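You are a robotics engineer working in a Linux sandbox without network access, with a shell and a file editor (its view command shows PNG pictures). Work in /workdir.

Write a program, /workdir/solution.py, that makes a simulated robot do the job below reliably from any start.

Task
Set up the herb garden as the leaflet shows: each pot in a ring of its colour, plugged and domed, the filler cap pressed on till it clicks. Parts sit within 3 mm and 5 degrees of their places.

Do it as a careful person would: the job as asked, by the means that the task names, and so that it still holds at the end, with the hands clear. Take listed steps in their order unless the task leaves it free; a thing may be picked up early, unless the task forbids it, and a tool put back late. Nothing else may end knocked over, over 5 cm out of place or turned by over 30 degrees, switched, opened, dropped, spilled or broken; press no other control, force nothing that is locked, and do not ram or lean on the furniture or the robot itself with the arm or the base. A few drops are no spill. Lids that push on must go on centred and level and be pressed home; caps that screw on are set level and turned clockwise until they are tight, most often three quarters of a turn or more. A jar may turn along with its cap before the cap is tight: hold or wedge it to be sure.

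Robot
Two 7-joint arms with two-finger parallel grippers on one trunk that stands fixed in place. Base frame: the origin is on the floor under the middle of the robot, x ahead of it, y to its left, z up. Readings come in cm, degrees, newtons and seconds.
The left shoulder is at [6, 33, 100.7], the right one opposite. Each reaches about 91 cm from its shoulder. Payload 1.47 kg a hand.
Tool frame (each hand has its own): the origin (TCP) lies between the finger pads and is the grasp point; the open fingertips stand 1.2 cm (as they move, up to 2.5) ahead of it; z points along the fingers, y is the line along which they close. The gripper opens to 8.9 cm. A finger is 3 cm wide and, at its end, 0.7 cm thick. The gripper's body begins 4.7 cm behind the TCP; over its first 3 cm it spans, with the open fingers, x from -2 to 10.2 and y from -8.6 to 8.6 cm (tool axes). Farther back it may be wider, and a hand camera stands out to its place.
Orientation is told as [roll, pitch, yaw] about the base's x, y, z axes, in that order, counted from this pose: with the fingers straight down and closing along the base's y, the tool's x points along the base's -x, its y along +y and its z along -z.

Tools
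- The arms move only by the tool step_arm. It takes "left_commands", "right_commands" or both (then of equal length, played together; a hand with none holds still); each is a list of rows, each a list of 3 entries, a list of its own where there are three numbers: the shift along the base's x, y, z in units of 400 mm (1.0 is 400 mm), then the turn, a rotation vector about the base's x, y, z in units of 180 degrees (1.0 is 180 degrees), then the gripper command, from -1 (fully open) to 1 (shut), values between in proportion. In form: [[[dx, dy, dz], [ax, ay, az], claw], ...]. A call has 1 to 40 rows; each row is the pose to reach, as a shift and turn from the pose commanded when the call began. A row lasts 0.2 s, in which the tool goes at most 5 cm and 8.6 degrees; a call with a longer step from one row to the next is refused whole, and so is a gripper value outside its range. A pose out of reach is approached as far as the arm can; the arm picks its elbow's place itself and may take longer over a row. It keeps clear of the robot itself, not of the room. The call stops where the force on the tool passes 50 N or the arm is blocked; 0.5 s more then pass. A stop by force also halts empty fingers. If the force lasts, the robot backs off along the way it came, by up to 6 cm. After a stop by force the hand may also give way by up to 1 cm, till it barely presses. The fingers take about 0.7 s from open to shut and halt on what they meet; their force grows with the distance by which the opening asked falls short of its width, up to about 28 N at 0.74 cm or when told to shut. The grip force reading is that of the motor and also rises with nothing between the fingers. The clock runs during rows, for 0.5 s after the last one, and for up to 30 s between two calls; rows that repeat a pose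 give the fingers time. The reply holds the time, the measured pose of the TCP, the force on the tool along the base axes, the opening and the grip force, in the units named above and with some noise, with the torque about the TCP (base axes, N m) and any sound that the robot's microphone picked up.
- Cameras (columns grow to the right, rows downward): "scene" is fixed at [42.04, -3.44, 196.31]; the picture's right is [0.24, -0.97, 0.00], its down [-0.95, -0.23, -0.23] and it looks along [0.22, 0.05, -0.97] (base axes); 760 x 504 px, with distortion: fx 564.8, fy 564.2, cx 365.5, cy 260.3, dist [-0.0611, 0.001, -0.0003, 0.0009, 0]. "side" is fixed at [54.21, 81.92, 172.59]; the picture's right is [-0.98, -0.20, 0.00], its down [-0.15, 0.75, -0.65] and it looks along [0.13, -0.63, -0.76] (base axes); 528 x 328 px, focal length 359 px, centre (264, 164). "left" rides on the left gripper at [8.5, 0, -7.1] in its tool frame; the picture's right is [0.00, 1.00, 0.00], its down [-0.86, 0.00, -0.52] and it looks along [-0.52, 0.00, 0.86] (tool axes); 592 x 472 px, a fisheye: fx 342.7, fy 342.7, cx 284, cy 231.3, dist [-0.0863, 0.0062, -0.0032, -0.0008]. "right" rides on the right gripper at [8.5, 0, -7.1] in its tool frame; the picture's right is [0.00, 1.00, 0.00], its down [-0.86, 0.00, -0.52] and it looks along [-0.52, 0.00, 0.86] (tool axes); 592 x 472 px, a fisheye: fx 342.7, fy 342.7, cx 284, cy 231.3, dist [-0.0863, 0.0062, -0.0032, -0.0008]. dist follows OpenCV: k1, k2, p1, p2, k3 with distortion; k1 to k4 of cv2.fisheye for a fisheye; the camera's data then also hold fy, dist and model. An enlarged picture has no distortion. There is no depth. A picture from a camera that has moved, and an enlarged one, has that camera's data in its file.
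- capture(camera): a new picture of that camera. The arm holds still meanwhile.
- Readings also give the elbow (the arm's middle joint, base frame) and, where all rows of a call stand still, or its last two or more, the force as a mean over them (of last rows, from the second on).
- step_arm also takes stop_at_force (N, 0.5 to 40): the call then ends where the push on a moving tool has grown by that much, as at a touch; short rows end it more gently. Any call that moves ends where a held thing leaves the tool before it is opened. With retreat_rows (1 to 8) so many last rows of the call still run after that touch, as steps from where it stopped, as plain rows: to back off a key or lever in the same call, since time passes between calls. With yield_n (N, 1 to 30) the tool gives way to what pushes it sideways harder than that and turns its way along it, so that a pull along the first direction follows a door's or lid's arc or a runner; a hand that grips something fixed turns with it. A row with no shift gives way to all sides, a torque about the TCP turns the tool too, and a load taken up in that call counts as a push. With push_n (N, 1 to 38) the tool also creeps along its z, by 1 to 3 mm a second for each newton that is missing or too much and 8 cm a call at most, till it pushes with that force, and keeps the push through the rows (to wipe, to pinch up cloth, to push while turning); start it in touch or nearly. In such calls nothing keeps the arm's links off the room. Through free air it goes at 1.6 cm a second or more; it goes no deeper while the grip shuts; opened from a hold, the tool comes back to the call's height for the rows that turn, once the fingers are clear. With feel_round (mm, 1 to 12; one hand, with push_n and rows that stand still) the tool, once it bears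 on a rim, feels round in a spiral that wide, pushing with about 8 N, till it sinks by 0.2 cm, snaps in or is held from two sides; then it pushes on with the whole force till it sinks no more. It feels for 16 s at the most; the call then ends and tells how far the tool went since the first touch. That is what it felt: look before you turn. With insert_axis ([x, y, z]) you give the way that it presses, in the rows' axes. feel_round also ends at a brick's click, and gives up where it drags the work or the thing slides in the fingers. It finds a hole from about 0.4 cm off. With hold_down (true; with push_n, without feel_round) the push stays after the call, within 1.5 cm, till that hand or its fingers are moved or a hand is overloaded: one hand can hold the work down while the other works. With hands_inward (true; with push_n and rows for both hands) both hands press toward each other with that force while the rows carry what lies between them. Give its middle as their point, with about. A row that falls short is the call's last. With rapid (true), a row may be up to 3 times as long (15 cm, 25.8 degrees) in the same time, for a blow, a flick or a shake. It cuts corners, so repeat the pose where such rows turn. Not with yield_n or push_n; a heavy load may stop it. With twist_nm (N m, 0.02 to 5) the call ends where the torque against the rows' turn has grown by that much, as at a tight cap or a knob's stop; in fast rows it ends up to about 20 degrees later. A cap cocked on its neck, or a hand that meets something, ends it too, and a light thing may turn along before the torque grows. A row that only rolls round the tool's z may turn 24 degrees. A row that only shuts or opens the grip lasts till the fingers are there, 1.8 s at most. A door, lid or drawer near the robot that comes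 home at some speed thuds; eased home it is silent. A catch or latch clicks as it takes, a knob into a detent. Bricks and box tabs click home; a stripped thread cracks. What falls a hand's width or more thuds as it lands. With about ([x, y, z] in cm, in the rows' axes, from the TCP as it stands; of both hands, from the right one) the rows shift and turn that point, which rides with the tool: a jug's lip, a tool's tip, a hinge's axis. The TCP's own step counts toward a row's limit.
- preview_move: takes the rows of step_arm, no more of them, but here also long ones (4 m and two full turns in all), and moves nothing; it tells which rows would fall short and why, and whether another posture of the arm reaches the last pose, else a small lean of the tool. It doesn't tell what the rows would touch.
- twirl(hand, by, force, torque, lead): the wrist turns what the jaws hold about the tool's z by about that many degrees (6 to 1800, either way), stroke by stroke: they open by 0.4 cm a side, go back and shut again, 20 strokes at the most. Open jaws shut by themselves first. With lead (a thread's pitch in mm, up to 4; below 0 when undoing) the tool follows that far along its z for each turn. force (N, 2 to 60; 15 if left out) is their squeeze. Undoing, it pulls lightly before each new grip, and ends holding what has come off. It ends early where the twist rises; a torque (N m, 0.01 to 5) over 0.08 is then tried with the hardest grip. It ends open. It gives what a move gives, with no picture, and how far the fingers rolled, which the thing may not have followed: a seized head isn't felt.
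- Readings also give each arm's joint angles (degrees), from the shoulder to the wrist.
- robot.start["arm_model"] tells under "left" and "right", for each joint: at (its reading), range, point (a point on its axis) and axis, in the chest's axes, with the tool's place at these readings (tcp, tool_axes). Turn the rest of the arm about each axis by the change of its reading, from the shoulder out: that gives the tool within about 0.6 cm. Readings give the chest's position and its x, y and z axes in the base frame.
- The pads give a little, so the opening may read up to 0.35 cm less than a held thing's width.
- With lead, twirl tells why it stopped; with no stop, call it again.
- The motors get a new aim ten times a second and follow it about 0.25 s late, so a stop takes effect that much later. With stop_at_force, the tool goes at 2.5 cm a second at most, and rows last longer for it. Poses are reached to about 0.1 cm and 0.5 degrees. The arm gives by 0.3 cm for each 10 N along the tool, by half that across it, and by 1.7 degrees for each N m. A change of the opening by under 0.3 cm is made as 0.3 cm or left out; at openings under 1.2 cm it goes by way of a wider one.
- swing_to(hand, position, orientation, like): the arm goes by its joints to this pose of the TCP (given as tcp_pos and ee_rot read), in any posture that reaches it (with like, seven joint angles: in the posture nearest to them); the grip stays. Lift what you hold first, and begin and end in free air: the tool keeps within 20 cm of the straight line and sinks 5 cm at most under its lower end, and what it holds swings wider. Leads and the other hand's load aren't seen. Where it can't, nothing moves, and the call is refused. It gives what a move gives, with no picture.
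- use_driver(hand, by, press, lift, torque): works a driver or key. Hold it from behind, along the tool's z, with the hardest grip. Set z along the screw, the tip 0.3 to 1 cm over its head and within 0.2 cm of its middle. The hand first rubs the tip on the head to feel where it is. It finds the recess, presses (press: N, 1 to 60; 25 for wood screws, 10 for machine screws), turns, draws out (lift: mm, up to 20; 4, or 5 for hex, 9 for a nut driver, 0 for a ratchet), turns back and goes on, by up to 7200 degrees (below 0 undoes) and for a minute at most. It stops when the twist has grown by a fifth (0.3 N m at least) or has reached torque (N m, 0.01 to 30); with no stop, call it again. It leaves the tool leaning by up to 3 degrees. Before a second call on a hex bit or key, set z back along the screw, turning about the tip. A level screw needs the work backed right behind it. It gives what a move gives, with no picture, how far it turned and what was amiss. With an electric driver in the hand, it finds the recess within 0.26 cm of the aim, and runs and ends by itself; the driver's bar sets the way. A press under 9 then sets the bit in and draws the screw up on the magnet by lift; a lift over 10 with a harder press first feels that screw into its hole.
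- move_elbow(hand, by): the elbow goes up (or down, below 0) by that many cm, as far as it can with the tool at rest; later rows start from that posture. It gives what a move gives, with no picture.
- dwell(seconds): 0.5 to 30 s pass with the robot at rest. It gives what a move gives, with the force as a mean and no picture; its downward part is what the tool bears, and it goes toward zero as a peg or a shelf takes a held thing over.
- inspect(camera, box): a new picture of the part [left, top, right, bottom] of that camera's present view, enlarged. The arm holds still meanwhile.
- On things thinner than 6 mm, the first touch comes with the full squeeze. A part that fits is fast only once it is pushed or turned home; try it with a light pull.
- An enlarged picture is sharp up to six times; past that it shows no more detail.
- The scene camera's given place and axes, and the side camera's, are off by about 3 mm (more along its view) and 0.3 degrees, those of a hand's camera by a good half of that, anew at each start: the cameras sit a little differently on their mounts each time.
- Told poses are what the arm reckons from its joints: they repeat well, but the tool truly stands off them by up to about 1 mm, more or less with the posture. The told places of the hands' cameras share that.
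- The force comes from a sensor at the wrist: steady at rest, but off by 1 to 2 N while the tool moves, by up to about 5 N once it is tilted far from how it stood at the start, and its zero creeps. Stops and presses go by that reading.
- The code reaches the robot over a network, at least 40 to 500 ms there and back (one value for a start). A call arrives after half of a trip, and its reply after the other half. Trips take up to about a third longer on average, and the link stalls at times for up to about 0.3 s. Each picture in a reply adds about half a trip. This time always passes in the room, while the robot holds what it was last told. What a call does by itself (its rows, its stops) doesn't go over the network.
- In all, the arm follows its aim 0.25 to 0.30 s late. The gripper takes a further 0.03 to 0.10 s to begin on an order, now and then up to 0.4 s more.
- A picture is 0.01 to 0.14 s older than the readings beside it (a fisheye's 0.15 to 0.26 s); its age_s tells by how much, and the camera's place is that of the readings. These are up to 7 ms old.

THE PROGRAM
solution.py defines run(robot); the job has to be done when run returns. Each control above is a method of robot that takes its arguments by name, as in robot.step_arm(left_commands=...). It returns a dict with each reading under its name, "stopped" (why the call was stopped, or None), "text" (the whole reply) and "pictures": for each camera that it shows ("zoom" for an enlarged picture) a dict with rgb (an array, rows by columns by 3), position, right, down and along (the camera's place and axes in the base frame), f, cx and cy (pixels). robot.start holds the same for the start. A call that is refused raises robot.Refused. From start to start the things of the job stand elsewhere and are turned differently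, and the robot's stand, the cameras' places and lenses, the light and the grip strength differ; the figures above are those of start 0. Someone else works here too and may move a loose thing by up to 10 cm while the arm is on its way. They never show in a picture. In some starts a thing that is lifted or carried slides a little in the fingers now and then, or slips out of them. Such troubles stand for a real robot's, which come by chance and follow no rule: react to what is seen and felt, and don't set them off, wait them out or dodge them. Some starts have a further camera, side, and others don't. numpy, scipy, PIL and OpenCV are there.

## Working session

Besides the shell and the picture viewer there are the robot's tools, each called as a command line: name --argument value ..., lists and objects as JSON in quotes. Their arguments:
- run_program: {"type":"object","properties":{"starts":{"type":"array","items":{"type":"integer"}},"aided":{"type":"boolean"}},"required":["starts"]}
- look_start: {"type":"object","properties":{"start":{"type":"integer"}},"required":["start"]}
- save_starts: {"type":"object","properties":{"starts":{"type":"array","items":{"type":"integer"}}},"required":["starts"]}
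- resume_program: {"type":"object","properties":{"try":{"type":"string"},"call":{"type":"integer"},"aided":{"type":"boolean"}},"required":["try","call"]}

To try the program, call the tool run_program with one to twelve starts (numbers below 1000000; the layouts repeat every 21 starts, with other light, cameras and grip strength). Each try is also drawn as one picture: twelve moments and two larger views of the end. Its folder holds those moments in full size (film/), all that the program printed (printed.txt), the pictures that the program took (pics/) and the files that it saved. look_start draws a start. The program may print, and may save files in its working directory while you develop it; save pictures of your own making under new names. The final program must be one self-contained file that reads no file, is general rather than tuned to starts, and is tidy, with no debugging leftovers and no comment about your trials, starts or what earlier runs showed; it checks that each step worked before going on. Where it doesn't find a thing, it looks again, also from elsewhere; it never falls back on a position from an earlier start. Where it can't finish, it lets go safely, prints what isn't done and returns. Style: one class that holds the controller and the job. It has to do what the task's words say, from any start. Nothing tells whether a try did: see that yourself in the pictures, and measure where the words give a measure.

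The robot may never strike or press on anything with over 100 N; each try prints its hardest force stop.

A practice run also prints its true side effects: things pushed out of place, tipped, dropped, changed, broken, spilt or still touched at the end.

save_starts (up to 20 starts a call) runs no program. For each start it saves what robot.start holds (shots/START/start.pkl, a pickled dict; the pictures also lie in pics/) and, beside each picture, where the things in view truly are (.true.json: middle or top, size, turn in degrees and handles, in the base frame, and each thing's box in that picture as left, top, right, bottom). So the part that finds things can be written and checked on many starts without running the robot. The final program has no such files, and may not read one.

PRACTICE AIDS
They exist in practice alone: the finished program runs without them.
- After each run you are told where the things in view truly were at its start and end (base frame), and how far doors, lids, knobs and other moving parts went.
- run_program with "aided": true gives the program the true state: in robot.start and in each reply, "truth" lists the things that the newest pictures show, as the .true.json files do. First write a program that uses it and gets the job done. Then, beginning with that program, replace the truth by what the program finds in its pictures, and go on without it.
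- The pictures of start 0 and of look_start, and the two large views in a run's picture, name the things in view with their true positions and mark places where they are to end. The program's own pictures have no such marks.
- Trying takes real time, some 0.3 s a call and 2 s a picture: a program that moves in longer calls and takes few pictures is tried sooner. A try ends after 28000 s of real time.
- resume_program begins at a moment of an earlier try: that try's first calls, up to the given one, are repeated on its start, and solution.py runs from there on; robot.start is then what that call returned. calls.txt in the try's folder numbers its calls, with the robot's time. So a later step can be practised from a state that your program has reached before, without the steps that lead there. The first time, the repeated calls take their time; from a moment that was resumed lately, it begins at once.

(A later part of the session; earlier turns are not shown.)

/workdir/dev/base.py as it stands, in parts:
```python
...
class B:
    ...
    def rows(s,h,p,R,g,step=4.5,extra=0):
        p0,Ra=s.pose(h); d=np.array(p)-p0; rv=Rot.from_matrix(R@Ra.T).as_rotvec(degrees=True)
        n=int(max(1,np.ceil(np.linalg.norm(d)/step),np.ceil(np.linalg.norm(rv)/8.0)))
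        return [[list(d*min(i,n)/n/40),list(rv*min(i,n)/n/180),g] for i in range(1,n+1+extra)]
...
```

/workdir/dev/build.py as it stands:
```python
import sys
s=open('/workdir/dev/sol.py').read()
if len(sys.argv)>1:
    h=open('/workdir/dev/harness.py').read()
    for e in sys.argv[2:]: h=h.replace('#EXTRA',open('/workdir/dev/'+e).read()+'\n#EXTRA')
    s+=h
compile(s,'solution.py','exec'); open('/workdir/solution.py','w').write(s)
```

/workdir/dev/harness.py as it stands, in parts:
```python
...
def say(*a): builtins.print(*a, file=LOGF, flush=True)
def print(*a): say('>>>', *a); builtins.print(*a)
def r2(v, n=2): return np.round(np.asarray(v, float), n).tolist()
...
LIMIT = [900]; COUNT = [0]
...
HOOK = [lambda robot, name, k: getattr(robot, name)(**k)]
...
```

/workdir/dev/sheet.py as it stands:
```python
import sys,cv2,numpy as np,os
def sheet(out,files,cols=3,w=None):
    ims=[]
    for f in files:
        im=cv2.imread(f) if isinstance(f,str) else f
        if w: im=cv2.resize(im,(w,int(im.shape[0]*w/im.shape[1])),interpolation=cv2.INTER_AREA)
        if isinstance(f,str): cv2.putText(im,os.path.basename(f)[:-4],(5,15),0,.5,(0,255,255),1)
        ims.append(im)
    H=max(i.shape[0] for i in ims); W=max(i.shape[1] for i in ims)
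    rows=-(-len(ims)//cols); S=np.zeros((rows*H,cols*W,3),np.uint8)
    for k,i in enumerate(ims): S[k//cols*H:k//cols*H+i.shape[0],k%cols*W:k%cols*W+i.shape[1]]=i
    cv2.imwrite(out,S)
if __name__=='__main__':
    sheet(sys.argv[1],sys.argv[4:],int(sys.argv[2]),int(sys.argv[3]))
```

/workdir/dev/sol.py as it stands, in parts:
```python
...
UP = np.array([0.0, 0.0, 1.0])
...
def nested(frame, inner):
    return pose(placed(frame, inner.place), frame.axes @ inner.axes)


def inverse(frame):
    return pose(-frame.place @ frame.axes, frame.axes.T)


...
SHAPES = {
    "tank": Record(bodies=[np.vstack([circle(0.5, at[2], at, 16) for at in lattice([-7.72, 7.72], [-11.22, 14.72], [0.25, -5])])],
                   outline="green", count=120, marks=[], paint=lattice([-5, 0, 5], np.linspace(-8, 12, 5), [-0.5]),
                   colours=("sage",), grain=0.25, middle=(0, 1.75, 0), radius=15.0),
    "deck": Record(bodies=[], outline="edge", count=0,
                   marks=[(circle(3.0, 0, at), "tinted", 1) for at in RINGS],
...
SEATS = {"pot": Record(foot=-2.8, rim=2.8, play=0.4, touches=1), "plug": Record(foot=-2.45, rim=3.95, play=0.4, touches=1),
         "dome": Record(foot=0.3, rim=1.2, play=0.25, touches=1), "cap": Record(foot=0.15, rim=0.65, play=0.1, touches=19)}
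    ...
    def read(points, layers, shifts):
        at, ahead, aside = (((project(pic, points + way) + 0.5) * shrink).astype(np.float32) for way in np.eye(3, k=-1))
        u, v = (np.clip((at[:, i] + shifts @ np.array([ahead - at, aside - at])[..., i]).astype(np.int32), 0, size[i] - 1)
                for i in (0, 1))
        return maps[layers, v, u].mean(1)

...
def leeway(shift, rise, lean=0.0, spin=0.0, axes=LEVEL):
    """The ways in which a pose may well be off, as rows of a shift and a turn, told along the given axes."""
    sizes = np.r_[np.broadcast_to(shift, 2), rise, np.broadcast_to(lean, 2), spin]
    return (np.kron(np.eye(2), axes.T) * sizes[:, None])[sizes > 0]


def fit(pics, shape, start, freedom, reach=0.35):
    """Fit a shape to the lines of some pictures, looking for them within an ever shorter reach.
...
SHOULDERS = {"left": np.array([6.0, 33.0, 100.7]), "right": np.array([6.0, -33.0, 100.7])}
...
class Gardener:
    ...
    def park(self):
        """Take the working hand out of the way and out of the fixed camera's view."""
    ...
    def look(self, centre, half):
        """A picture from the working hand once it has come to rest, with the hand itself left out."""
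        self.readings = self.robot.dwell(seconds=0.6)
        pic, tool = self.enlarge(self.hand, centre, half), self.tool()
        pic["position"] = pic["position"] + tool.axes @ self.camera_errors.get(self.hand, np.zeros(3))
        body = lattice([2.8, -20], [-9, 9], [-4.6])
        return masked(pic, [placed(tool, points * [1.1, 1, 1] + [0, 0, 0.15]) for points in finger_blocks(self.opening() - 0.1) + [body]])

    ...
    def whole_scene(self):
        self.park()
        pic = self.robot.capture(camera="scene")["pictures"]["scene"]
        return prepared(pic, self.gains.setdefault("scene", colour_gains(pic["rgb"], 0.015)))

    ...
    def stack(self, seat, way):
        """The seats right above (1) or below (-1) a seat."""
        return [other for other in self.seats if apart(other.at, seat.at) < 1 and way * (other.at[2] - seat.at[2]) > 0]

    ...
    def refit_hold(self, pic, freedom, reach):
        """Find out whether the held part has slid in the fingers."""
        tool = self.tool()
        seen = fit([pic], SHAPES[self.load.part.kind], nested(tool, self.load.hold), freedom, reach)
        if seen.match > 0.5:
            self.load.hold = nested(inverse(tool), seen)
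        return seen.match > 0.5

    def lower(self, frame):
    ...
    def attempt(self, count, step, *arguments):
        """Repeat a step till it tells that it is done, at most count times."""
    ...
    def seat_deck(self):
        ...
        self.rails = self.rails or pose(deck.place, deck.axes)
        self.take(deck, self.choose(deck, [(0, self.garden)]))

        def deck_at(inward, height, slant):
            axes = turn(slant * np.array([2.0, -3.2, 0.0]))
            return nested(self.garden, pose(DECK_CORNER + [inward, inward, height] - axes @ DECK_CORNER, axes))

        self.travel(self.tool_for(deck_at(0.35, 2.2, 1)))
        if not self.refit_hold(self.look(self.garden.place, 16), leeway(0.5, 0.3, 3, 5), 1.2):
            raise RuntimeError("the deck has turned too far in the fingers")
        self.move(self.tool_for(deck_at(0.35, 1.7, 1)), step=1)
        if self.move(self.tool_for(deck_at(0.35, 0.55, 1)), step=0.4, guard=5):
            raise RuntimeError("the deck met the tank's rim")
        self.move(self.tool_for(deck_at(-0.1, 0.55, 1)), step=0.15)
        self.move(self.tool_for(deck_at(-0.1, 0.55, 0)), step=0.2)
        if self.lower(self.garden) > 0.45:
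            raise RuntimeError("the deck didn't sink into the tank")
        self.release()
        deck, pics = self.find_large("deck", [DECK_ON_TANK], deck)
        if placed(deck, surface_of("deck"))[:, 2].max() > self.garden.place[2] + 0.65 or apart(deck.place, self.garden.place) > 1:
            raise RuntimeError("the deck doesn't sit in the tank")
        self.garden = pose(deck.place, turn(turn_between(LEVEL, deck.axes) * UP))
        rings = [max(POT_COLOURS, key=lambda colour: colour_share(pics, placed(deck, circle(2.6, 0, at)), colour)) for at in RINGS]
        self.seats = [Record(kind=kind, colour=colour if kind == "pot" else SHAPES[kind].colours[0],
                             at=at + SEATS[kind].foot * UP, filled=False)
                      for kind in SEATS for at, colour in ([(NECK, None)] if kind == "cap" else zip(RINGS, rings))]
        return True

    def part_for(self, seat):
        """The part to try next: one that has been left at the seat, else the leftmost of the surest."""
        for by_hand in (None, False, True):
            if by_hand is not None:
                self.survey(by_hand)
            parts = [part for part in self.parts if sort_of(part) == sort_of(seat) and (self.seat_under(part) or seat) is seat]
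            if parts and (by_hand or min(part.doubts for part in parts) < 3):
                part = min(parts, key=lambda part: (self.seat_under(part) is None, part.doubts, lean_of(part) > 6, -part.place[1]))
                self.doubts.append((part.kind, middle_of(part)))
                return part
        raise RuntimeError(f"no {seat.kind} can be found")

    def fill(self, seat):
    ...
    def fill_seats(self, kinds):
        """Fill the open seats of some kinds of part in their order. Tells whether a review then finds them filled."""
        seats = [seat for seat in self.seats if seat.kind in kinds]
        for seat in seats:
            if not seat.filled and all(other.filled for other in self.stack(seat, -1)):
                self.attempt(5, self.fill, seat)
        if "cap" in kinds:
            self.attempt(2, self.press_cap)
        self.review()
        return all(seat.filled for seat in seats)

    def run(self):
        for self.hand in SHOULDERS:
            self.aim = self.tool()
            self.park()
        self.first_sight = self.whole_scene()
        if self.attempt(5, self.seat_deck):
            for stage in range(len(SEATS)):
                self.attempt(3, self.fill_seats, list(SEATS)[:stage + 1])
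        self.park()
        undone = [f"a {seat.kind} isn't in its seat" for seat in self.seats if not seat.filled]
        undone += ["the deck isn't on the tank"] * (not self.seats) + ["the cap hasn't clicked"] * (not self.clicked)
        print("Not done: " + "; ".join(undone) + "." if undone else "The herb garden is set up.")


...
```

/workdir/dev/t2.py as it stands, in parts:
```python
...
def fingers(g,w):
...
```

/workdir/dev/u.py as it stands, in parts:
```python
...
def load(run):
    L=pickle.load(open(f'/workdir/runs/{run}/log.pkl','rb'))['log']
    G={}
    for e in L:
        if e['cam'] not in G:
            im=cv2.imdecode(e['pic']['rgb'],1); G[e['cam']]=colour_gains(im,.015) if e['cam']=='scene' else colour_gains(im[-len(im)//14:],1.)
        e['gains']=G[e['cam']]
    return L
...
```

```bash
cd /workdir/dev && python3 - <<'E'
s=open('sol.py').read()
def rep(a,b,n=1):
    global s
    assert s.count(a)==n,(a,s.count(a)); s=s.replace(a,b)
rep('''        """Find out whether the held part has slid in the fingers."""
        tool = self.tool()
        seen = fit([pic], SHAPES[self.load.part.kind], nested(tool, self.load.hold), freedom, reach)
        if seen.match > 0.5:
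            self.load.hold = nested(inverse(tool), seen)
        return seen.match > 0.5
''','''        """Find out whether the held part has slid in the fingers. Gives how well the picture bears its place out."""
        tool = self.tool()
        seen = fit([pic], SHAPES[self.load.part.kind], nested(tool, self.load.hold), freedom, reach)
        if seen.match > 0.33:
            self.load.hold = nested(inverse(tool), seen)
        return seen.match
''')
rep('''        if not self.refit_hold(self.look(self.garden.place, 16), leeway(0.5, 0.3, 3, 5), 1.2):''',
'''        if self.refit_hold(self.look(self.garden.place, 16), leeway(0.5, 0.3, 3, 5), 1.2) < 0.6:''')
rep('''at=at + SEATS[kind].foot * UP, filled=False)''','''at=at + SEATS[kind].foot * UP, filled=False, tries=9)''')
rep('''        raise RuntimeError(f"no {seat.kind} can be found")
''','''        seat.tries -= 4
        raise RuntimeError(f"no {seat.kind} can be found")
''')
rep('''            if not seat.filled and all(other.filled for other in self.stack(seat, -1)):
                self.attempt(5, self.fill, seat)
''','''            while seat.tries > 0 and not seat.filled and all(other.filled for other in self.stack(seat, -1)):
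                seat.tries -= 1
                self.attempt(1, self.fill, seat)
''')
rep('''    def run(self):
        for self.hand in SHOULDERS:
            self.aim = self.tool()
            self.park()
        self.first_sight = self.whole_scene()
        if self.attempt(5, self.seat_deck):
            for stage in range(len(SEATS)):
                self.attempt(3, self.fill_seats, list(SEATS)[:stage + 1])
        self.park()
''','''    def clear_view(self):
        """Take both hands aside, and note how the table looks."""
        for self.hand in SHOULDERS:
            self.aim = self.tool()
            self.park()
        self.first_sight = self.whole_scene()
        return True

    def withdraw(self):
        self.park()
        return True

    def run(self):
        if self.attempt(3, self.clear_view) and self.attempt(6, self.seat_deck):
            for stage in range(len(SEATS)):
                self.attempt(3, self.fill_seats, list(SEATS)[:stage + 1])
        self.unsure = False
        self.attempt(3, self.withdraw)
''')
open('sol.py','w').write(s)
E
cat > x_drop.py <<'E'
LIMIT[0] = 1500
DROPS = {}; SEEN = {}
def plan_drops(robot):
    rng = np.random.default_rng(int(robot.start['pictures']['scene']['rgb'].sum()) % 99991)
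    for kind, n, p in (('deck', 1, .3), ('pot', 6, 1), ('plug', 6, 1), ('dome', 6, 1), ('cap', 1, .7)):
        if rng.random() < p: DROPS[kind] = (int(rng.integers(n)), rng.random())
    DROPS[None] = None; say('DROPS', DROPS)
def w_hook(robot, name, k):
    if not DROPS: plan_drops(robot)
    j = JOB[0]
    if name == 'step_arm' and j.load and j.load.part.kind in DROPS and sys._getframe(4).f_code.co_name == 'travel':
        kind = j.load.part.kind; key = j.hand + '_commands'; rows = k[key]
        if np.hypot(*rows[-1][0][:2]) > 0.1:
            SEEN[kind] = SEEN.get(kind, -1) + 1
            if SEEN[kind] == DROPS[kind][0]:
                n = int(DROPS[kind][1] * (len(rows) - 1)); claw = rows[0][2]
                new = rows[:n] + [[r[0], r[1], claw - 0.35] for r in rows[n:n + 2]]
                robot.step_arm(**{key: new})
                r = dict(robot.step_arm(**{key: [[[0, 0, 0], [0, 0, 0], claw]] * 3}))
                r['stopped'] = 'the held thing left the tool'; print('TEST DROP', kind, r2(r[j.hand + '_tcp_pos'], 0))
                return r
    return getattr(robot, name)(**k)
HOOK[0] = w_hook
E
python3 build.py dev x_drop.py
```

```text
(no output)
```

run_program --starts '[9,0,1,3,4,11,12,15]' --aided true

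```text
start 9: the program ran to its end; ended at 1465 s after 941 calls; force stops 0; side effects: none; picture: runs/016_start9/film.png
truly, at the start (base frame, cm): herb garden tank middle [76.2, 13.0, 78.7], turned -90.0 degrees; pot deck middle [78.2, 43.0, 79.3], turned -90.0 degrees; green net pot middle [58.0, 52.0, 78.5], turned -90.0 degrees; peat plug middle [62.1, 23.5, 78.9], turned -90.0 degrees; grow dome middle [64.7, -7.4, 78.7], turned 64.0 degrees; yellow net pot middle [58.0, 34.0, 78.5], turned -90.0 degrees; peat plug middle [57.3, 19.5, 78.9], turned -90.0 degrees; grow dome middle [68.1, -16.3, 78.7], turned 75.0 degrees; purple net pot middle [65.2, 43.0, 78.5], turned -90.0 degrees; peat plug middle [58.1, 14.3, 78.9], turned -79.0 degrees; grow dome middle [60.5, -19.3, 78.7], turned -86.0 degrees; purple net pot middle [65.2, 52.0, 78.5], turned -90.0 degrees; peat plug middle [52.6, 13.9, 78.5], turned -4.0 degrees; grow dome middle [68.2, -24.2, 78.7], turned -86.0 degrees; green net pot middle [65.2, 34.0, 78.5], turned -90.0 degrees; peat plug middle [62.1, 7.5, 78.9], turned -90.0 degrees
truly, at the end (base frame, cm): herb garden tank middle [76.1, 13.0, 78.7], turned -90.0 degrees; pot deck middle [76.2, 12.9, 82.1], turned -90.0 degrees; green net pot middle [72.4, 15.0, 80.3], turned -10.0 degrees; peat plug middle [80.3, 22.4, 81.1], turned -88.0 degrees; grow dome middle [80.3, 22.5, 83.6], turned 84.0 degrees; yellow net pot middle [72.3, 7.4, 80.3], turned -94.0 degrees; peat plug middle [72.4, 22.6, 81.1], turned -56.0 degrees; grow dome middle [60.1, -19.0, 78.9], turned 126.0 degrees; purple net pot middle [72.4, 22.5, 80.3], turned -111.0 degrees; peat plug middle [72.5, 15.1, 81.1], turned -69.0 degrees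; grow dome middle [72.4, 22.6, 83.6], turned -56.0 degrees; purple net pot middle [80.2, 7.4, 80.3], turned -128.0 degrees; peat plug middle [80.2, 15.0, 81.1], turned 5.0 degrees; grow dome middle [80.2, 14.9, 83.6], turned -46.0 degrees; green net pot middle [80.2, 22.5, 80.3], turned -100.0 degrees; peat plug middle [80.2, 7.6, 81.1], turned -93.0 degrees
TEST DROP deck [75.0, 12.0, 88.0]
Looking again: the deck slipped out of the fingers.
TEST DROP pot [80.0, 23.0, 89.0]
Looking again: the pot slipped out of the fingers.
Looking again: the fingers missed the pot.
TEST DROP plug [80.0, 15.0, 92.0]
Looking again: the plug slipped out of the fingers.
TEST DROP dome [72.0, 18.0, 91.0]
Looking again: the dome slipped out of the fingers.
Looking again: the dome isn't where it was seen.
Looking again: the dome isn't where it was seen.
Looking again: the dome isn't where it was seen.
Looking again: the dome isn't where it was seen.
Looking again: the dome isn't where it was seen.
Looking again: the dome isn't where it was seen.
Looking again: the dome isn't where it was seen.
Looking again: the dome isn't where it was seen.
Not done: a dome isn't in its seat.

start 0: the program ran to its end; ended at 1870 s after 1190 calls; force stops 0; side effects: none; picture: runs/016_start0/film.png
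truly, at the start (base frame, cm): herb garden tank middle [81.2, 8.0, 78.7], turned -90.0 degrees; pot deck middle [83.2, 38.0, 79.3], turned -90.0 degrees; green net pot middle [63.0, 47.0, 78.5], turned -90.0 degrees; peat plug middle [65.2, 17.9, 78.9], turned -85.0 degrees; grow dome middle [63.1, -11.6, 78.7], turned -88.0 degrees; yellow net pot middle [62.9, 28.0, 78.5], turned 0.0 degrees; peat plug middle [60.8, 13.5, 78.9], turned -85.0 degrees; grow dome middle [70.7, -16.7, 78.7], turned -88.0 degrees; purple net pot middle [70.2, 38.0, 78.5], turned -90.0 degrees; peat plug middle [65.9, 10.0, 78.9], turned -85.0 degrees; grow dome middle [63.5, -22.4, 78.7], turned -88.0 degrees; purple net pot middle [70.2, 47.0, 78.5], turned -90.0 degrees; peat plug middle [61.4, 5.6, 78.9], turned -85.0 degrees; grow dome middle [71.1, -27.5, 78.7], turned -88.0 degrees; green net pot middle [70.2, 29.0, 78.5], turned -90.0 degrees; peat plug middle [66.5, 2.0, 78.9], turned -85.0 degrees
truly, at the end (base frame, cm): herb garden tank middle [81.2, 8.0, 78.7], turned -90.0 degrees; pot deck middle [81.3, 8.0, 82.1], turned -90.0 degrees; green net pot middle [85.3, 17.5, 80.3], turned -110.0 degrees; peat plug middle [85.4, 17.5, 81.1], turned -85.0 degrees; grow dome middle [85.3, 17.6, 83.6], turned -57.0 degrees; yellow net pot middle [77.5, 2.5, 80.3], turned 0.0 degrees; peat plug middle [70.4, 19.5, 77.6], turned -53.0 degrees; grow dome middle [77.5, 17.6, 83.6], turned -57.0 degrees; purple net pot middle [77.5, 17.6, 80.3], turned -100.0 degrees; peat plug middle [77.5, 17.7, 81.1], turned -76.0 degrees; grow dome middle [63.4, -25.5, 78.7], turned 94.0 degrees; purple net pot middle [85.3, 2.5, 80.3], turned -29.0 degrees; peat plug middle [85.4, 10.0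, 81.1], turned -74.0 degrees; grow dome middle [77.4, 10.0, 83.6], turned -47.0 degrees; green net pot middle [77.5, 10.0, 80.3], turned -110.0 degrees; peat plug middle [77.5, 10.1, 81.1], turned -74.0 degrees
TEST DROP pot [77.0, 18.0, 90.0]
Looking again: the pot slipped out of the fingers.
Looking again: the pot isn't where it was seen.
TEST DROP plug [77.0, 18.0, 91.0]
Looking again: the plug slipped out of the fingers.
Looking again: the fingers met something on their way to the plug.
Looking again: the plug isn't where it was seen.
Looking again: the plug isn't where it was seen.
Looking again: the plug isn't where it was seen.
Looking again: there is no way to take the plug as it lies.
Looking again: the plug isn't where it was seen.
Looking again: the plug isn't where it was seen.
Looking again: there is no way to take the plug as it lies.
Looking again: the plug isn't where it was seen.
TEST DROP dome [73.0, -8.0, 92.0]
Looking again: the dome slipped out of the fingers.
TEST DROP cap [64.0, -33.0, 86.0]
Looking again: the cap slipped out of the fingers.
Not done: a plug isn't in its seat; a dome isn't in its seat; a dome isn't in its seat; a cap isn't in its seat; the cap hasn't clicked.

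start 1: the program ran to its end; ended at 2187 s after 1115 calls; force stops 0; side effects: none; picture: runs/016_start1/film.png
truly, at the start (base frame, cm): herb garden tank middle [76.2, 8.0, 78.7], turned -90.0 degrees; pot deck middle [77.2, 37.8, 79.3], turned -91.0 degrees; green net pot middle [57.1, 47.1, 78.5], turned -91.0 degrees; peat plug middle [62.1, 18.5, 78.9], turned -90.0 degrees; grow dome middle [59.0, -11.7, 78.7], turned -90.0 degrees; yellow net pot middle [56.9, 29.1, 78.5], turned -91.0 degrees; peat plug middle [56.5, 12.8, 78.9], turned 171.0 degrees; grow dome middle [66.5, -17.0, 78.7], turned -90.0 degrees; purple net pot middle [64.2, 38.0, 78.5], turned -91.0 degrees; peat plug middle [62.1, 10.5, 78.9], turned -90.0 degrees; grow dome middle [59.3, -19.0, 78.7], turned 104.0 degrees; purple net pot middle [64.3, 47.0, 78.5], turned -91.0 degrees; peat plug middle [57.3, 6.5, 78.9], turned -90.0 degrees; grow dome middle [66.5, -27.8, 78.7], turned -90.0 degrees; green net pot middle [64.1, 29.0, 78.5], turned -91.0 degrees; peat plug middle [62.1, 2.5, 78.9], turned -90.0 degrees
truly, at the end (base frame, cm): herb garden tank middle [75.7, 7.1, 78.7], turned -94.0 degrees; pot deck middle [75.8, 7.0, 82.1], turned -94.0 degrees; green net pot middle [80.4, 16.2, 80.3], turned -120.0 degrees; peat plug middle [80.5, 16.2, 81.1], turned -87.0 degrees; grow dome middle [80.4, 16.2, 83.6], turned -59.0 degrees; yellow net pot middle [71.6, 1.7, 80.3], turned -91.0 degrees; peat plug middle [72.7, 16.7, 81.1], turned -177.0 degrees; grow dome middle [72.7, 16.8, 83.6], turned -70.0 degrees; purple net pot middle [79.4, 1.2, 80.3], turned -116.0 degrees; peat plug middle [80.0, 8.8, 81.1], turned -92.0 degrees; grow dome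 middle [79.9, 8.8, 83.6], turned 124.0 degrees; purple net pot middle [72.7, 16.7, 80.3], turned -111.0 degrees; peat plug middle [71.9, 9.3, 81.1], turned -79.0 degrees; grow dome middle [72.1, 9.3, 83.6], turned -50.0 degrees; green net pot middle [72.1, 9.2, 80.3], turned 100.0 degrees; peat plug middle [79.3, 1.2, 81.1], turned -80.0 degrees
TEST DROP deck [76.0, 15.0, 87.0]
Looking again: the deck slipped out of the fingers.
TEST DROP pot [67.0, 21.0, 91.0]
Looking again: the pot slipped out of the fingers.
TEST DROP plug [68.0, 1.0, 92.0]
Looking again: the plug slipped out of the fingers.
Looking again: the plug isn't where it was seen.
Looking again: the plug isn't where it was seen.
Looking again: the plug isn't where it was seen.
TEST DROP dome [67.0, -31.0, 91.0]
Looking again: the dome slipped out of the fingers.
Looking again: the dome isn't where it was seen.
Looking again: the fingers missed the dome.
Looking again: the fingers missed the dome.
Looking again: the fingers missed the dome.
Looking again: the dome isn't where it was seen.
Looking again: the dome isn't where it was seen.
Looking again: the dome isn't where it was seen.
Looking again: the fingers missed the dome.
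TEST DROP cap [69.0, -8.0, 88.0]
Looking again: the cap slipped out of the fingers.
Not done: a dome isn't in its seat.

start 3: the program ran to its end; ended at 2406 s after 1481 calls; force stops 0; side effects: none; picture: runs/016_start3/film.png
truly, at the start (base frame, cm): herb garden tank middle [76.2, 13.0, 78.7], turned -90.0 degrees; pot deck middle [78.2, 43.0, 79.3], turned -90.0 degrees; green net pot middle [58.0, 52.0, 78.5], turned -90.0 degrees; peat plug middle [62.1, 23.5, 78.9], turned -90.0 degrees; grow dome middle [59.0, -9.5, 78.7], turned 72.0 degrees; yellow net pot middle [57.7, 35.8, 78.5], turned 169.0 degrees; peat plug middle [57.3, 19.5, 78.9], turned -90.0 degrees; grow dome middle [66.3, -11.1, 78.7], turned -87.0 degrees; purple net pot middle [65.2, 43.0, 78.5], turned -90.0 degrees; peat plug middle [62.1, 15.5, 78.9], turned -90.0 degrees; grow dome middle [59.2, -16.8, 78.7], turned -87.0 degrees; purple net pot middle [65.2, 52.0, 78.5], turned -90.0 degrees; peat plug middle [57.3, 11.5, 78.9], turned -90.0 degrees; grow dome middle [66.8, -21.9, 78.7], turned -87.0 degrees; green net pot middle [65.2, 34.0, 78.5], turned -90.0 degrees; peat plug middle [62.1, 7.5, 78.9], turned -90.0 degrees
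truly, at the end (base frame, cm): herb garden tank middle [76.1, 12.9, 78.7], turned -90.0 degrees; pot deck middle [76.2, 12.9, 82.1], turned -90.0 degrees; green net pot middle [80.2, 22.4, 80.3], turned -120.0 degrees; peat plug middle [80.3, 22.3, 81.1], turned -88.0 degrees; grow dome middle [80.2, 22.4, 83.6], turned 102.0 degrees; yellow net pot middle [72.4, 7.4, 80.3], turned 168.0 degrees; peat plug middle [80.2, 7.4, 81.1], turned -95.0 degrees; grow dome middle [72.4, 22.4, 83.6], turned -57.0 degrees; purple net pot middle [80.1, 7.4, 80.3], turned 36.0 degrees; peat plug middle [72.3, 7.3, 81.1], turned -102.0 degrees; grow dome middle [80.2, 14.9, 83.6], turned -57.0 degrees; purple net pot middle [72.4, 22.4, 80.3], turned -118.0 degrees; peat plug middle [72.5, 22.4, 81.1], turned -81.0 degrees; grow dome middle [72.3, 14.8, 83.6], turned -67.0 degrees; green net pot middle [72.3, 14.8, 80.3], turned -110.0 degrees; peat plug middle [80.2, 14.9, 81.1], turned -82.0 degrees
TEST DROP pot [73.0, 23.0, 91.0]
Looking again: the pot slipped out of the fingers.
Looking again: the fingers missed the plug.
TEST DROP plug [69.0, 20.0, 91.0]
Looking again: the plug slipped out of the fingers.
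TEST DROP dome [73.0, -4.0, 91.0]
Looking again: the dome slipped out of the fingers.
Looking again: the dome isn't where it was seen.
Looking again: the dome isn't where it was seen.
Looking again: the dome isn't where it was seen.
Looking again: the dome isn't where it was seen.
Looking again: the dome isn't where it was seen.
Looking again: the dome isn't where it was seen.
Looking again: the dome isn't where it was seen.
Looking again: the dome isn't where it was seen.
Looking again: the dome isn't where it was seen.
TEST DROP cap [68.0, -10.0, 89.0]
Looking again: the cap slipped out of the fingers.
Looking again: the cap doesn't go in.
Looking again: the cap doesn't go in.
Looking again: the cap doesn't go in.
Looking again: the cap doesn't go in.
Looking again: no cap can be found.
Not done: a dome isn't in its seat; a cap isn't in its seat; the cap hasn't clicked.

start 4: the program did not end by itself; ended at 781 s after 551 calls; force stops 0; side effects: none; picture: runs/016_start4/film.png
truly, at the start (base frame, cm): herb garden tank middle [81.2, 13.0, 78.7], turned -90.0 degrees; pot deck middle [83.2, 43.0, 79.3], turned -90.0 degrees; green net pot middle [63.0, 52.0, 78.5], turned -90.0 degrees; peat plug middle [67.1, 23.5, 78.9], turned -90.0 degrees; grow dome middle [63.8, -8.4, 78.7], turned -85.0 degrees; yellow net pot middle [63.0, 34.0, 78.5], turned -90.0 degrees; peat plug middle [62.3, 19.5, 78.9], turned -90.0 degrees; grow dome middle [71.6, -13.1, 78.7], turned -85.0 degrees; purple net pot middle [70.2, 43.0, 78.5], turned -90.0 degrees; peat plug middle [67.1, 15.5, 78.9], turned -90.0 degrees; grow dome middle [63.8, -17.3, 78.7], turned 40.0 degrees; purple net pot middle [70.2, 52.0, 78.5], turned -90.0 degrees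; peat plug middle [62.3, 11.5, 78.9], turned -90.0 degrees; grow dome middle [72.9, -21.3, 78.7], turned -22.0 degrees; green net pot middle [70.2, 34.0, 78.5], turned -90.0 degrees; peat plug middle [67.1, 7.5, 78.9], turned -90.0 degrees
truly, at the end (base frame, cm): herb garden tank middle [81.1, 13.0, 78.7], turned -90.0 degrees; pot deck middle [81.2, 13.0, 82.1], turned -90.0 degrees; green net pot middle [85.2, 22.5, 80.3], turned -119.0 degrees; peat plug middle [85.1, 22.4, 81.1], turned -85.0 degrees; grow dome middle [85.1, 22.5, 83.6], turned -55.0 degrees; yellow net pot middle [77.2, 7.4, 80.3], turned -88.0 degrees; peat plug middle [77.1, 7.5, 81.2], turned -119.0 degrees; grow dome middle [77.4, 22.4, 83.6], turned -55.0 degrees; purple net pot middle [77.4, 22.5, 80.3], turned -111.0 degrees; peat plug middle [77.4, 22.5, 81.1], turned -80.0 degrees; grow dome middle [81.7, 7.7, 84.3], turned 103.0 degrees; purple net pot middle [85.2, 7.4, 80.3], turned -53.0 degrees; peat plug middle [85.2, 14.9, 81.1], turned -81.0 degrees; grow dome middle [72.9, -21.3, 78.7], turned -22.0 degrees; green net pot middle [77.4, 15.0, 80.3], turned -135.0 degrees; peat plug middle [77.3, 15.0, 81.1], turned -82.0 degrees
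TEST DROP pot [76.0, 27.0, 90.0]
Looking again: the pot slipped out of the fingers.
TEST DROP plug [77.0, 23.0, 91.0]
Looking again: the plug slipped out of the fingers.
TEST DROP dome [85.0, 15.0, 91.0]
Looking again: the dome slipped out of the fingers.

start 11: the program crashed; ended at 517 s after 454 calls; force stops 0; side effects: none; picture: runs/016_start11/film.png
truly, at the start (base frame, cm): herb garden tank middle [76.2, 18.0, 78.7], turned -90.0 degrees; pot deck middle [78.2, 48.0, 79.3], turned -90.0 degrees; green net pot middle [56.9, 55.5, 78.5], turned 74.0 degrees; peat plug middle [62.1, 28.5, 78.9], turned -90.0 degrees; grow dome middle [61.7, -2.0, 78.7], turned -94.0 degrees; yellow net pot middle [58.0, 39.0, 78.5], turned -90.0 degrees; peat plug middle [57.3, 24.5, 78.9], turned -90.0 degrees; grow dome middle [67.9, -11.2, 78.7], turned 156.0 degrees; purple net pot middle [65.2, 48.0, 78.5], turned -90.0 degrees; peat plug middle [62.2, 22.1, 78.9], turned 11.0 degrees; grow dome middle [59.8, -16.2, 78.7], turned -19.0 degrees; purple net pot middle [65.2, 57.0, 78.5], turned -90.0 degrees; peat plug middle [57.3, 16.5, 78.9], turned -90.0 degrees; grow dome middle [67.9, -18.7, 78.7], turned -94.0 degrees; green net pot middle [65.2, 39.0, 78.5], turned -90.0 degrees; peat plug middle [62.1, 12.5, 78.9], turned -90.0 degrees
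truly, at the end (base frame, cm): herb garden tank middle [76.2, 18.0, 78.7], turned -90.0 degrees; pot deck middle [76.3, 18.0, 82.1], turned -90.0 degrees; green net pot middle [80.2, 27.6, 80.3], turned 54.0 degrees; peat plug middle [80.4, 27.5, 81.1], turned -90.0 degrees; grow dome middle [61.7, -2.0, 78.7], turned -94.0 degrees; yellow net pot middle [72.4, 12.6, 80.3], turned -101.0 degrees; peat plug middle [72.5, 27.5, 81.1], turned -80.0 degrees; grow dome middle [67.9, -11.2, 78.7], turned 156.0 degrees; purple net pot middle [80.3, 12.4, 80.3], turned -91.0 degrees; peat plug middle [80.3, 20.0, 81.1], turned 9.0 degrees; grow dome middle [59.8, -16.2, 78.7], turned -19.0 degrees; purple net pot middle [72.4, 27.4, 80.3], turned -110.0 degrees; peat plug middle [72.5, 20.0, 81.1], turned -82.0 degrees; grow dome middle [67.9, -18.7, 78.7], turned -94.0 degrees; green net pot middle [72.5, 19.9, 80.3], turned -111.0 degrees; peat plug middle [73.1, 13.0, 83.8], turned -54.0 degrees
TEST DROP deck [76.0, 25.0, 88.0]
Looking again: the deck slipped out of the fingers.
Looking again: the fingers met something on their way to the pot.
TEST DROP pot [80.0, 13.0, 92.0]
Looking again: the pot slipped out of the fingers.
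TEST DROP plug [73.0, 13.0, 92.0]
Looking again: the plug slipped out of the fingers.
Traceback (most recent call last):
  File "solution.py", line 1291, in run
    try: JOB[0].run()
         ~~~~~~~~~~^^
  File "solution.py", line 1174, in run
    self.attempt(3, self.fill_seats, list(SEATS)[:stage + 1])
    ~~~~~~~~~~~~^^^^^^^^^^^^^^^^^^^^^^^^^^^^^^^^^^^^^^^^^^^^^
  File "solution.py", line 1017, in attempt
    if step(*arguments):
       ~~~~^^^^^^^^^^^^
  File "solution.py", line 1153, in fill_seats
    self.attempt(1, self.fill, seat)
    ~~~~~~~~~~~~^^^^^^^^^^^^^^^^^^^^
  File "solution.py", line 1015, in attempt
    self.survey()
    ~~~~~~~~~~~^^
  File "solution.py", line 1251, in w_method
    t = time.process_time(); r = f(self, *a, **k); say(f"== {name} [{time.process_time() - t:.1f}s]", show(self, r, *a)); return r
                                                                                                      ~~~~^^^^^^^^^^^^^
  File "solution.py", line 1259, in <lambda>
    wrap('survey', lambda s, r, *a: ' '.join(f"\n      {p.colour} {p.kind} {r2(middle_of(p), 1)} lean {lean_of(p):.0f} q {p.quality:.2f}" for p in s.parts))
                                    ~~~~~~~~^^^^^^^^^^^^^^^^^^^^^^^^^^^^^^^^^^^^^^^^^^^^^^^^^^^^^^^^^^^^^^^^^^^^^^^^^^^^^^^^^^^^^^^^^^^^^^^^^^^^^^^^^^^^^^^
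  File "solution.py", line 1259, in <genexpr>
    wrap('survey', lambda s, r, *a: ' '.join(f"\n      {p.colour} {p.kind} {r2(middle_of(p), 1)} lean {lean_of(p):.0f} q {p.quality:.2f}" for p in s.parts))
                                                                                                                          ^^^^^^^^^
AttributeError: 'types.SimpleNamespace' object has no attribute 'quality'

start 12: the program did not end by itself; ended at 874 s after 554 calls; force stops 0; side effects: none; picture: runs/016_start12/film.png
truly, at the start (base frame, cm): herb garden tank middle [81.2, 13.0, 78.7], turned -90.0 degrees; pot deck middle [83.2, 43.0, 79.3], turned -90.0 degrees; green net pot middle [63.0, 52.0, 78.5], turned -90.0 degrees; peat plug middle [65.8, 23.2, 78.9], turned -85.0 degrees; grow dome middle [66.2, -6.5, 78.7], turned -91.0 degrees; yellow net pot middle [63.0, 34.0, 78.5], turned -90.0 degrees; peat plug middle [61.3, 18.8, 78.9], turned -85.0 degrees; grow dome middle [72.8, -14.7, 78.7], turned -85.0 degrees; purple net pot middle [70.2, 43.0, 78.5], turned -90.0 degrees; peat plug middle [66.5, 15.3, 78.9], turned -85.0 degrees; grow dome middle [66.0, -17.3, 78.7], turned -91.0 degrees; purple net pot middle [70.2, 52.0, 78.5], turned -90.0 degrees; peat plug middle [62.0, 10.9, 78.9], turned -85.0 degrees; grow dome middle [72.7, -25.5, 78.7], turned 93.0 degrees; green net pot middle [70.2, 34.0, 78.5], turned -90.0 degrees; peat plug middle [67.1, 7.3, 78.9], turned -85.0 degrees
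truly, at the end (base frame, cm): herb garden tank middle [81.2, 13.0, 78.7], turned -90.0 degrees; pot deck middle [81.3, 13.1, 82.1], turned -90.0 degrees; green net pot middle [85.2, 22.5, 80.3], turned -119.0 degrees; peat plug middle [65.7, 23.3, 78.9], turned -86.0 degrees; grow dome middle [66.2, -6.5, 78.7], turned -91.0 degrees; yellow net pot middle [67.6, 19.4, 79.0], turned -72.0 degrees; peat plug middle [64.9, 38.5, 78.0], turned 40.0 degrees; grow dome middle [72.8, -14.7, 78.7], turned -85.0 degrees; purple net pot middle [85.2, 7.6, 80.3], turned -121.0 degrees; peat plug middle [66.3, 15.1, 78.9], turned -84.0 degrees; grow dome middle [66.0, -17.3, 78.7], turned -91.0 degrees; purple net pot middle [77.3, 22.6, 80.3], turned -119.0 degrees; peat plug middle [62.0, 10.9, 78.9], turned -85.0 degrees; grow dome middle [72.7, -25.5, 78.7], turned 93.0 degrees; green net pot middle [77.4, 15.1, 80.3], turned -100.0 degrees; peat plug middle [67.1, 7.3, 78.9], turned -85.0 degrees
TEST DROP deck [81.0, 20.0, 88.0]
Looking again: the deck slipped out of the fingers.
TEST DROP pot [75.0, 11.0, 91.0]
Looking again: the pot slipped out of the fingers.
Looking again: the pot isn't where it was seen.
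Looking again: the pot isn't where it was seen.
Looking again: the pot isn't where it was seen.
Looking again: the pot isn't where it was seen.
Looking again: there is no way to take the pot as it lies.
Looking again: there is no way to take the pot as it lies.
Looking again: the pot isn't where it was seen.
Looking again: there is no way to take the pot as it lies.
Looking again: there is no way to take the plug as it lies.
TEST DROP plug [77.0, 22.0, 91.0]
Looking again: the plug slipped out of the fingers.

start 15: the program crashed; ended at 946 s after 633 calls; force stops 0; side effects: none; picture: runs/016_start15/film.png
truly, at the start (base frame, cm): herb garden tank middle [81.2, 8.0, 78.7], turned -90.0 degrees; pot deck middle [81.7, 38.7, 79.3], turned -88.0 degrees; green net pot middle [61.3, 47.0, 78.5], turned -88.0 degrees; peat plug middle [67.1, 18.5, 78.9], turned -90.0 degrees; grow dome middle [64.7, -12.1, 78.7], turned -92.0 degrees; yellow net pot middle [61.9, 29.0, 78.5], turned -88.0 degrees; peat plug middle [57.5, 14.7, 78.5], turned 116.0 degrees; grow dome middle [71.9, -17.8, 78.7], turned -92.0 degrees; purple net pot middle [69.3, 35.2, 78.5], turned 117.0 degrees; peat plug middle [66.7, 12.8, 78.9], turned 178.0 degrees; grow dome middle [64.3, -22.9, 78.7], turned -92.0 degrees; purple net pot middle [68.5, 47.3, 78.5], turned -88.0 degrees; peat plug middle [62.3, 6.5, 78.9], turned -90.0 degrees; grow dome middle [71.5, -28.6, 78.7], turned -92.0 degrees; green net pot middle [69.4, 26.9, 78.5], turned 73.0 degrees; peat plug middle [67.1, 2.5, 78.9], turned -90.0 degrees
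truly, at the end (base frame, cm): herb garden tank middle [81.0, 7.8, 78.7], turned -90.0 degrees; pot deck middle [80.9, 7.7, 82.1], turned -90.0 degrees; green net pot middle [84.8, 17.3, 80.3], turned -107.0 degrees; peat plug middle [84.9, 17.3, 81.1], turned -118.0 degrees; grow dome middle [80.5, 9.3, 84.4], turned -48.0 degrees; yellow net pot middle [77.0, 2.1, 80.3], turned -89.0 degrees; peat plug middle [77.0, 17.3, 81.1], turned 124.0 degrees; grow dome middle [84.8, 17.3, 83.6], turned -62.0 degrees; purple net pot middle [77.0, 17.3, 80.3], turned 140.0 degrees; peat plug middle [85.0, 9.6, 81.2], turned -176.0 degrees; grow dome middle [77.1, 17.3, 83.6], turned -62.0 degrees; purple net pot middle [84.8, 2.2, 80.3], turned -106.0 degrees; peat plug middle [76.7, 9.8, 81.2], turned -84.0 degrees; grow dome middle [71.5, -28.7, 78.7], turned -87.0 degrees; green net pot middle [76.9, 9.8, 80.3], turned 66.0 degrees; peat plug middle [84.8, 2.2, 81.1], turned -78.0 degrees
TEST DROP pot [73.0, 30.0, 90.0]
Looking again: the pot slipped out of the fingers.
TEST DROP plug [70.0, 1.0, 92.0]
Looking again: the plug slipped out of the fingers.
TEST DROP dome [82.0, 14.0, 90.0]
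Looking again: the dome slipped out of the fingers.
Looking again: the dome doesn't go in.
Looking again: the dome doesn't go in.
Traceback (most recent call last):
  File "solution.py", line 1291, in run
    try: JOB[0].run()
         ~~~~~~~~~~^^
  File "solution.py", line 1174, in run
    self.attempt(3, self.fill_seats, list(SEATS)[:stage + 1])
    ~~~~~~~~~~~~^^^^^^^^^^^^^^^^^^^^^^^^^^^^^^^^^^^^^^^^^^^^^
  File "solution.py", line 1017, in attempt
    if step(*arguments):
       ~~~~^^^^^^^^^^^^
  File "solution.py", line 1153, in fill_seats
    self.attempt(1, self.fill, seat)
    ~~~~~~~~~~~~^^^^^^^^^^^^^^^^^^^^
  File "solution.py", line 1015, in attempt
    self.survey()
    ~~~~~~~~~~~^^
  File "solution.py", line 1251, in w_method
    t = time.process_time(); r = f(self, *a, **k); say(f"== {name} [{time.process_time() - t:.1f}s]", show(self, r, *a)); return r
                                                                                                      ~~~~^^^^^^^^^^^^^
  File "solution.py", line 1259, in <lambda>
    wrap('survey', lambda s, r, *a: ' '.join(f"\n      {p.colour} {p.kind} {r2(middle_of(p), 1)} lean {lean_of(p):.0f} q {p.quality:.2f}" for p in s.parts))
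                                    ~~~~~~~~^^^^^^^^^^^^^^^^^^^^^^^^^^^^^^^^^^^^^^^^^^^^^^^^^^^^^^^^^^^^^^^^^^^^^^^^^^^^^^^^^^^^^^^^^^^^^^^^^^^^^^^^^^^^^^^
  File "solution.py", line 1259, in <genexpr>
    wrap('survey', lambda s, r, *a: ' '.join(f"\n      {p.colour} {p.kind} {r2(middle_of(p), 1)} lean {lean_of(p):.0f} q {p.quality:.2f}" for p in s.parts))
                                                                                                                          ^^^^^^^^^
AttributeError: 'types.SimpleNamespace' object has no attribute 'quality'
```

```bash
cd /workdir
for s in 4 12; do echo "-- $s"; tail -n 4 runs/016_start$s/log.txt | cut -c1-200; tail -n 3 runs/016_start$s/calls.txt | cut -c1-200; ls runs/016_start$s; tail -n 3 runs/016_start$s/printed.txt; done; grep -h -E '^== (survey|identify|fill|choose) \[' runs/016*/log.txt | awk '{gsub(/[\[\]s]/,"",$3); if ($3+0>8) print $2,$3}' | sort -k2 -n -r | head -30 | tr '\n' ' '
```

```text
-- 4
  PIC 137 overviews<survey<attempt scene
  PIC 138 overviews<survey<attempt scene
  PIC 139 overviews<survey<attempt scene
  PIC 140 whole_scene<survey<attempt scene
549 776.5 s inspect
550 776.8 s inspect
551 780.5 s capture
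calls.txt
film
film.png
log.txt
pics
printed.txt
solution.py
Looking again: the plug slipped out of the fingers.
TEST DROP dome [85.0, 15.0, 91.0]
Looking again: the dome slipped out of the fingers.
-- 12
  PIC 242 overviews<survey<attempt scene
  PIC 243 overviews<survey<attempt scene
  PIC 244 whole_scene<survey<attempt scene
  PIC 245 whole_scene<survey<attempt scene
552 862.5 s inspect
553 864.2 s capture
554 873.5 s capture
calls.txt
film
film.png
log.txt
pics
printed.txt
solution.py
Looking again: there is no way to take the plug as it lies.
TEST DROP plug [77.0, 22.0, 91.0]
Looking again: the plug slipped out of the fingers.
survey 110.8 survey 90.3 survey 87.7 survey 80.9 survey 79.3 survey 75.2 survey 70.9 survey 70.7 survey 70.2 survey 70.0 survey 69.2 survey 69.1 survey 68.9 survey 68.8 survey 68.5 survey 67.6 survey 67.2 survey 66.9 survey 66.3 survey 65.7 survey 65.2 survey 64.6 survey 64.5 survey 64.0 survey 63.9 survey 63.9 survey 63.8 survey 63.2 survey 61.9 survey 60.6 
```

```bash
cd /workdir && ls runs/016_start9/film runs/016_start9/pics | head -30; free -m; cat /sys/fs/cgroup/memory.max /sys/fs/cgroup/memory.events 2>/dev/null; cd dev; cat > a11.py <<'E'
import glob,cv2,sys
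from sheet import sheet
ims=[]
for s in sys.argv[2:]:
    f=sorted(glob.glob(f'/workdir/runs/{sys.argv[1]}_start{s}/film/*'))[-1]; print(f)
    im=cv2.imread(f); cv2.putText(im,s,(5,30),0,1,(0,255,255),2); ims.append(im)
sheet('/workdir/v/a.png',ims,2,900)
E
python3 a11.py 016 9 0 1 3
```

```text
runs/016_start9/film:
00_0s.png
01_52s.png
02_88s.png
03_184s.png
04_293s.png
05_501s.png
06_620s.png
07_817s.png
08_936s.png
09_1124s.png
10_1256s.png
11_1465s.png

runs/016_start9/pics:
000_left.json
000_left.png
000_right.json
000_right.png
000_scene.json
000_scene.png
000_side.json
000_side.png
005_zoom.json
005_zoom.png
010_zoom.json
010_zoom.png
011_scene.json
011_scene.png
012_scene.json
               total        used        free      shared  buff/cache   available
Mem:            3984         351        3649          13         212        3633
Swap:              0           0           0
/workdir/runs/016_start9/film/11_1465s.png
/workdir/runs/016_start0/film/11_1870s.png
/workdir/runs/016_start1/film/11_2187s.png
/workdir/runs/016_start3/film/11_2406s.png
```

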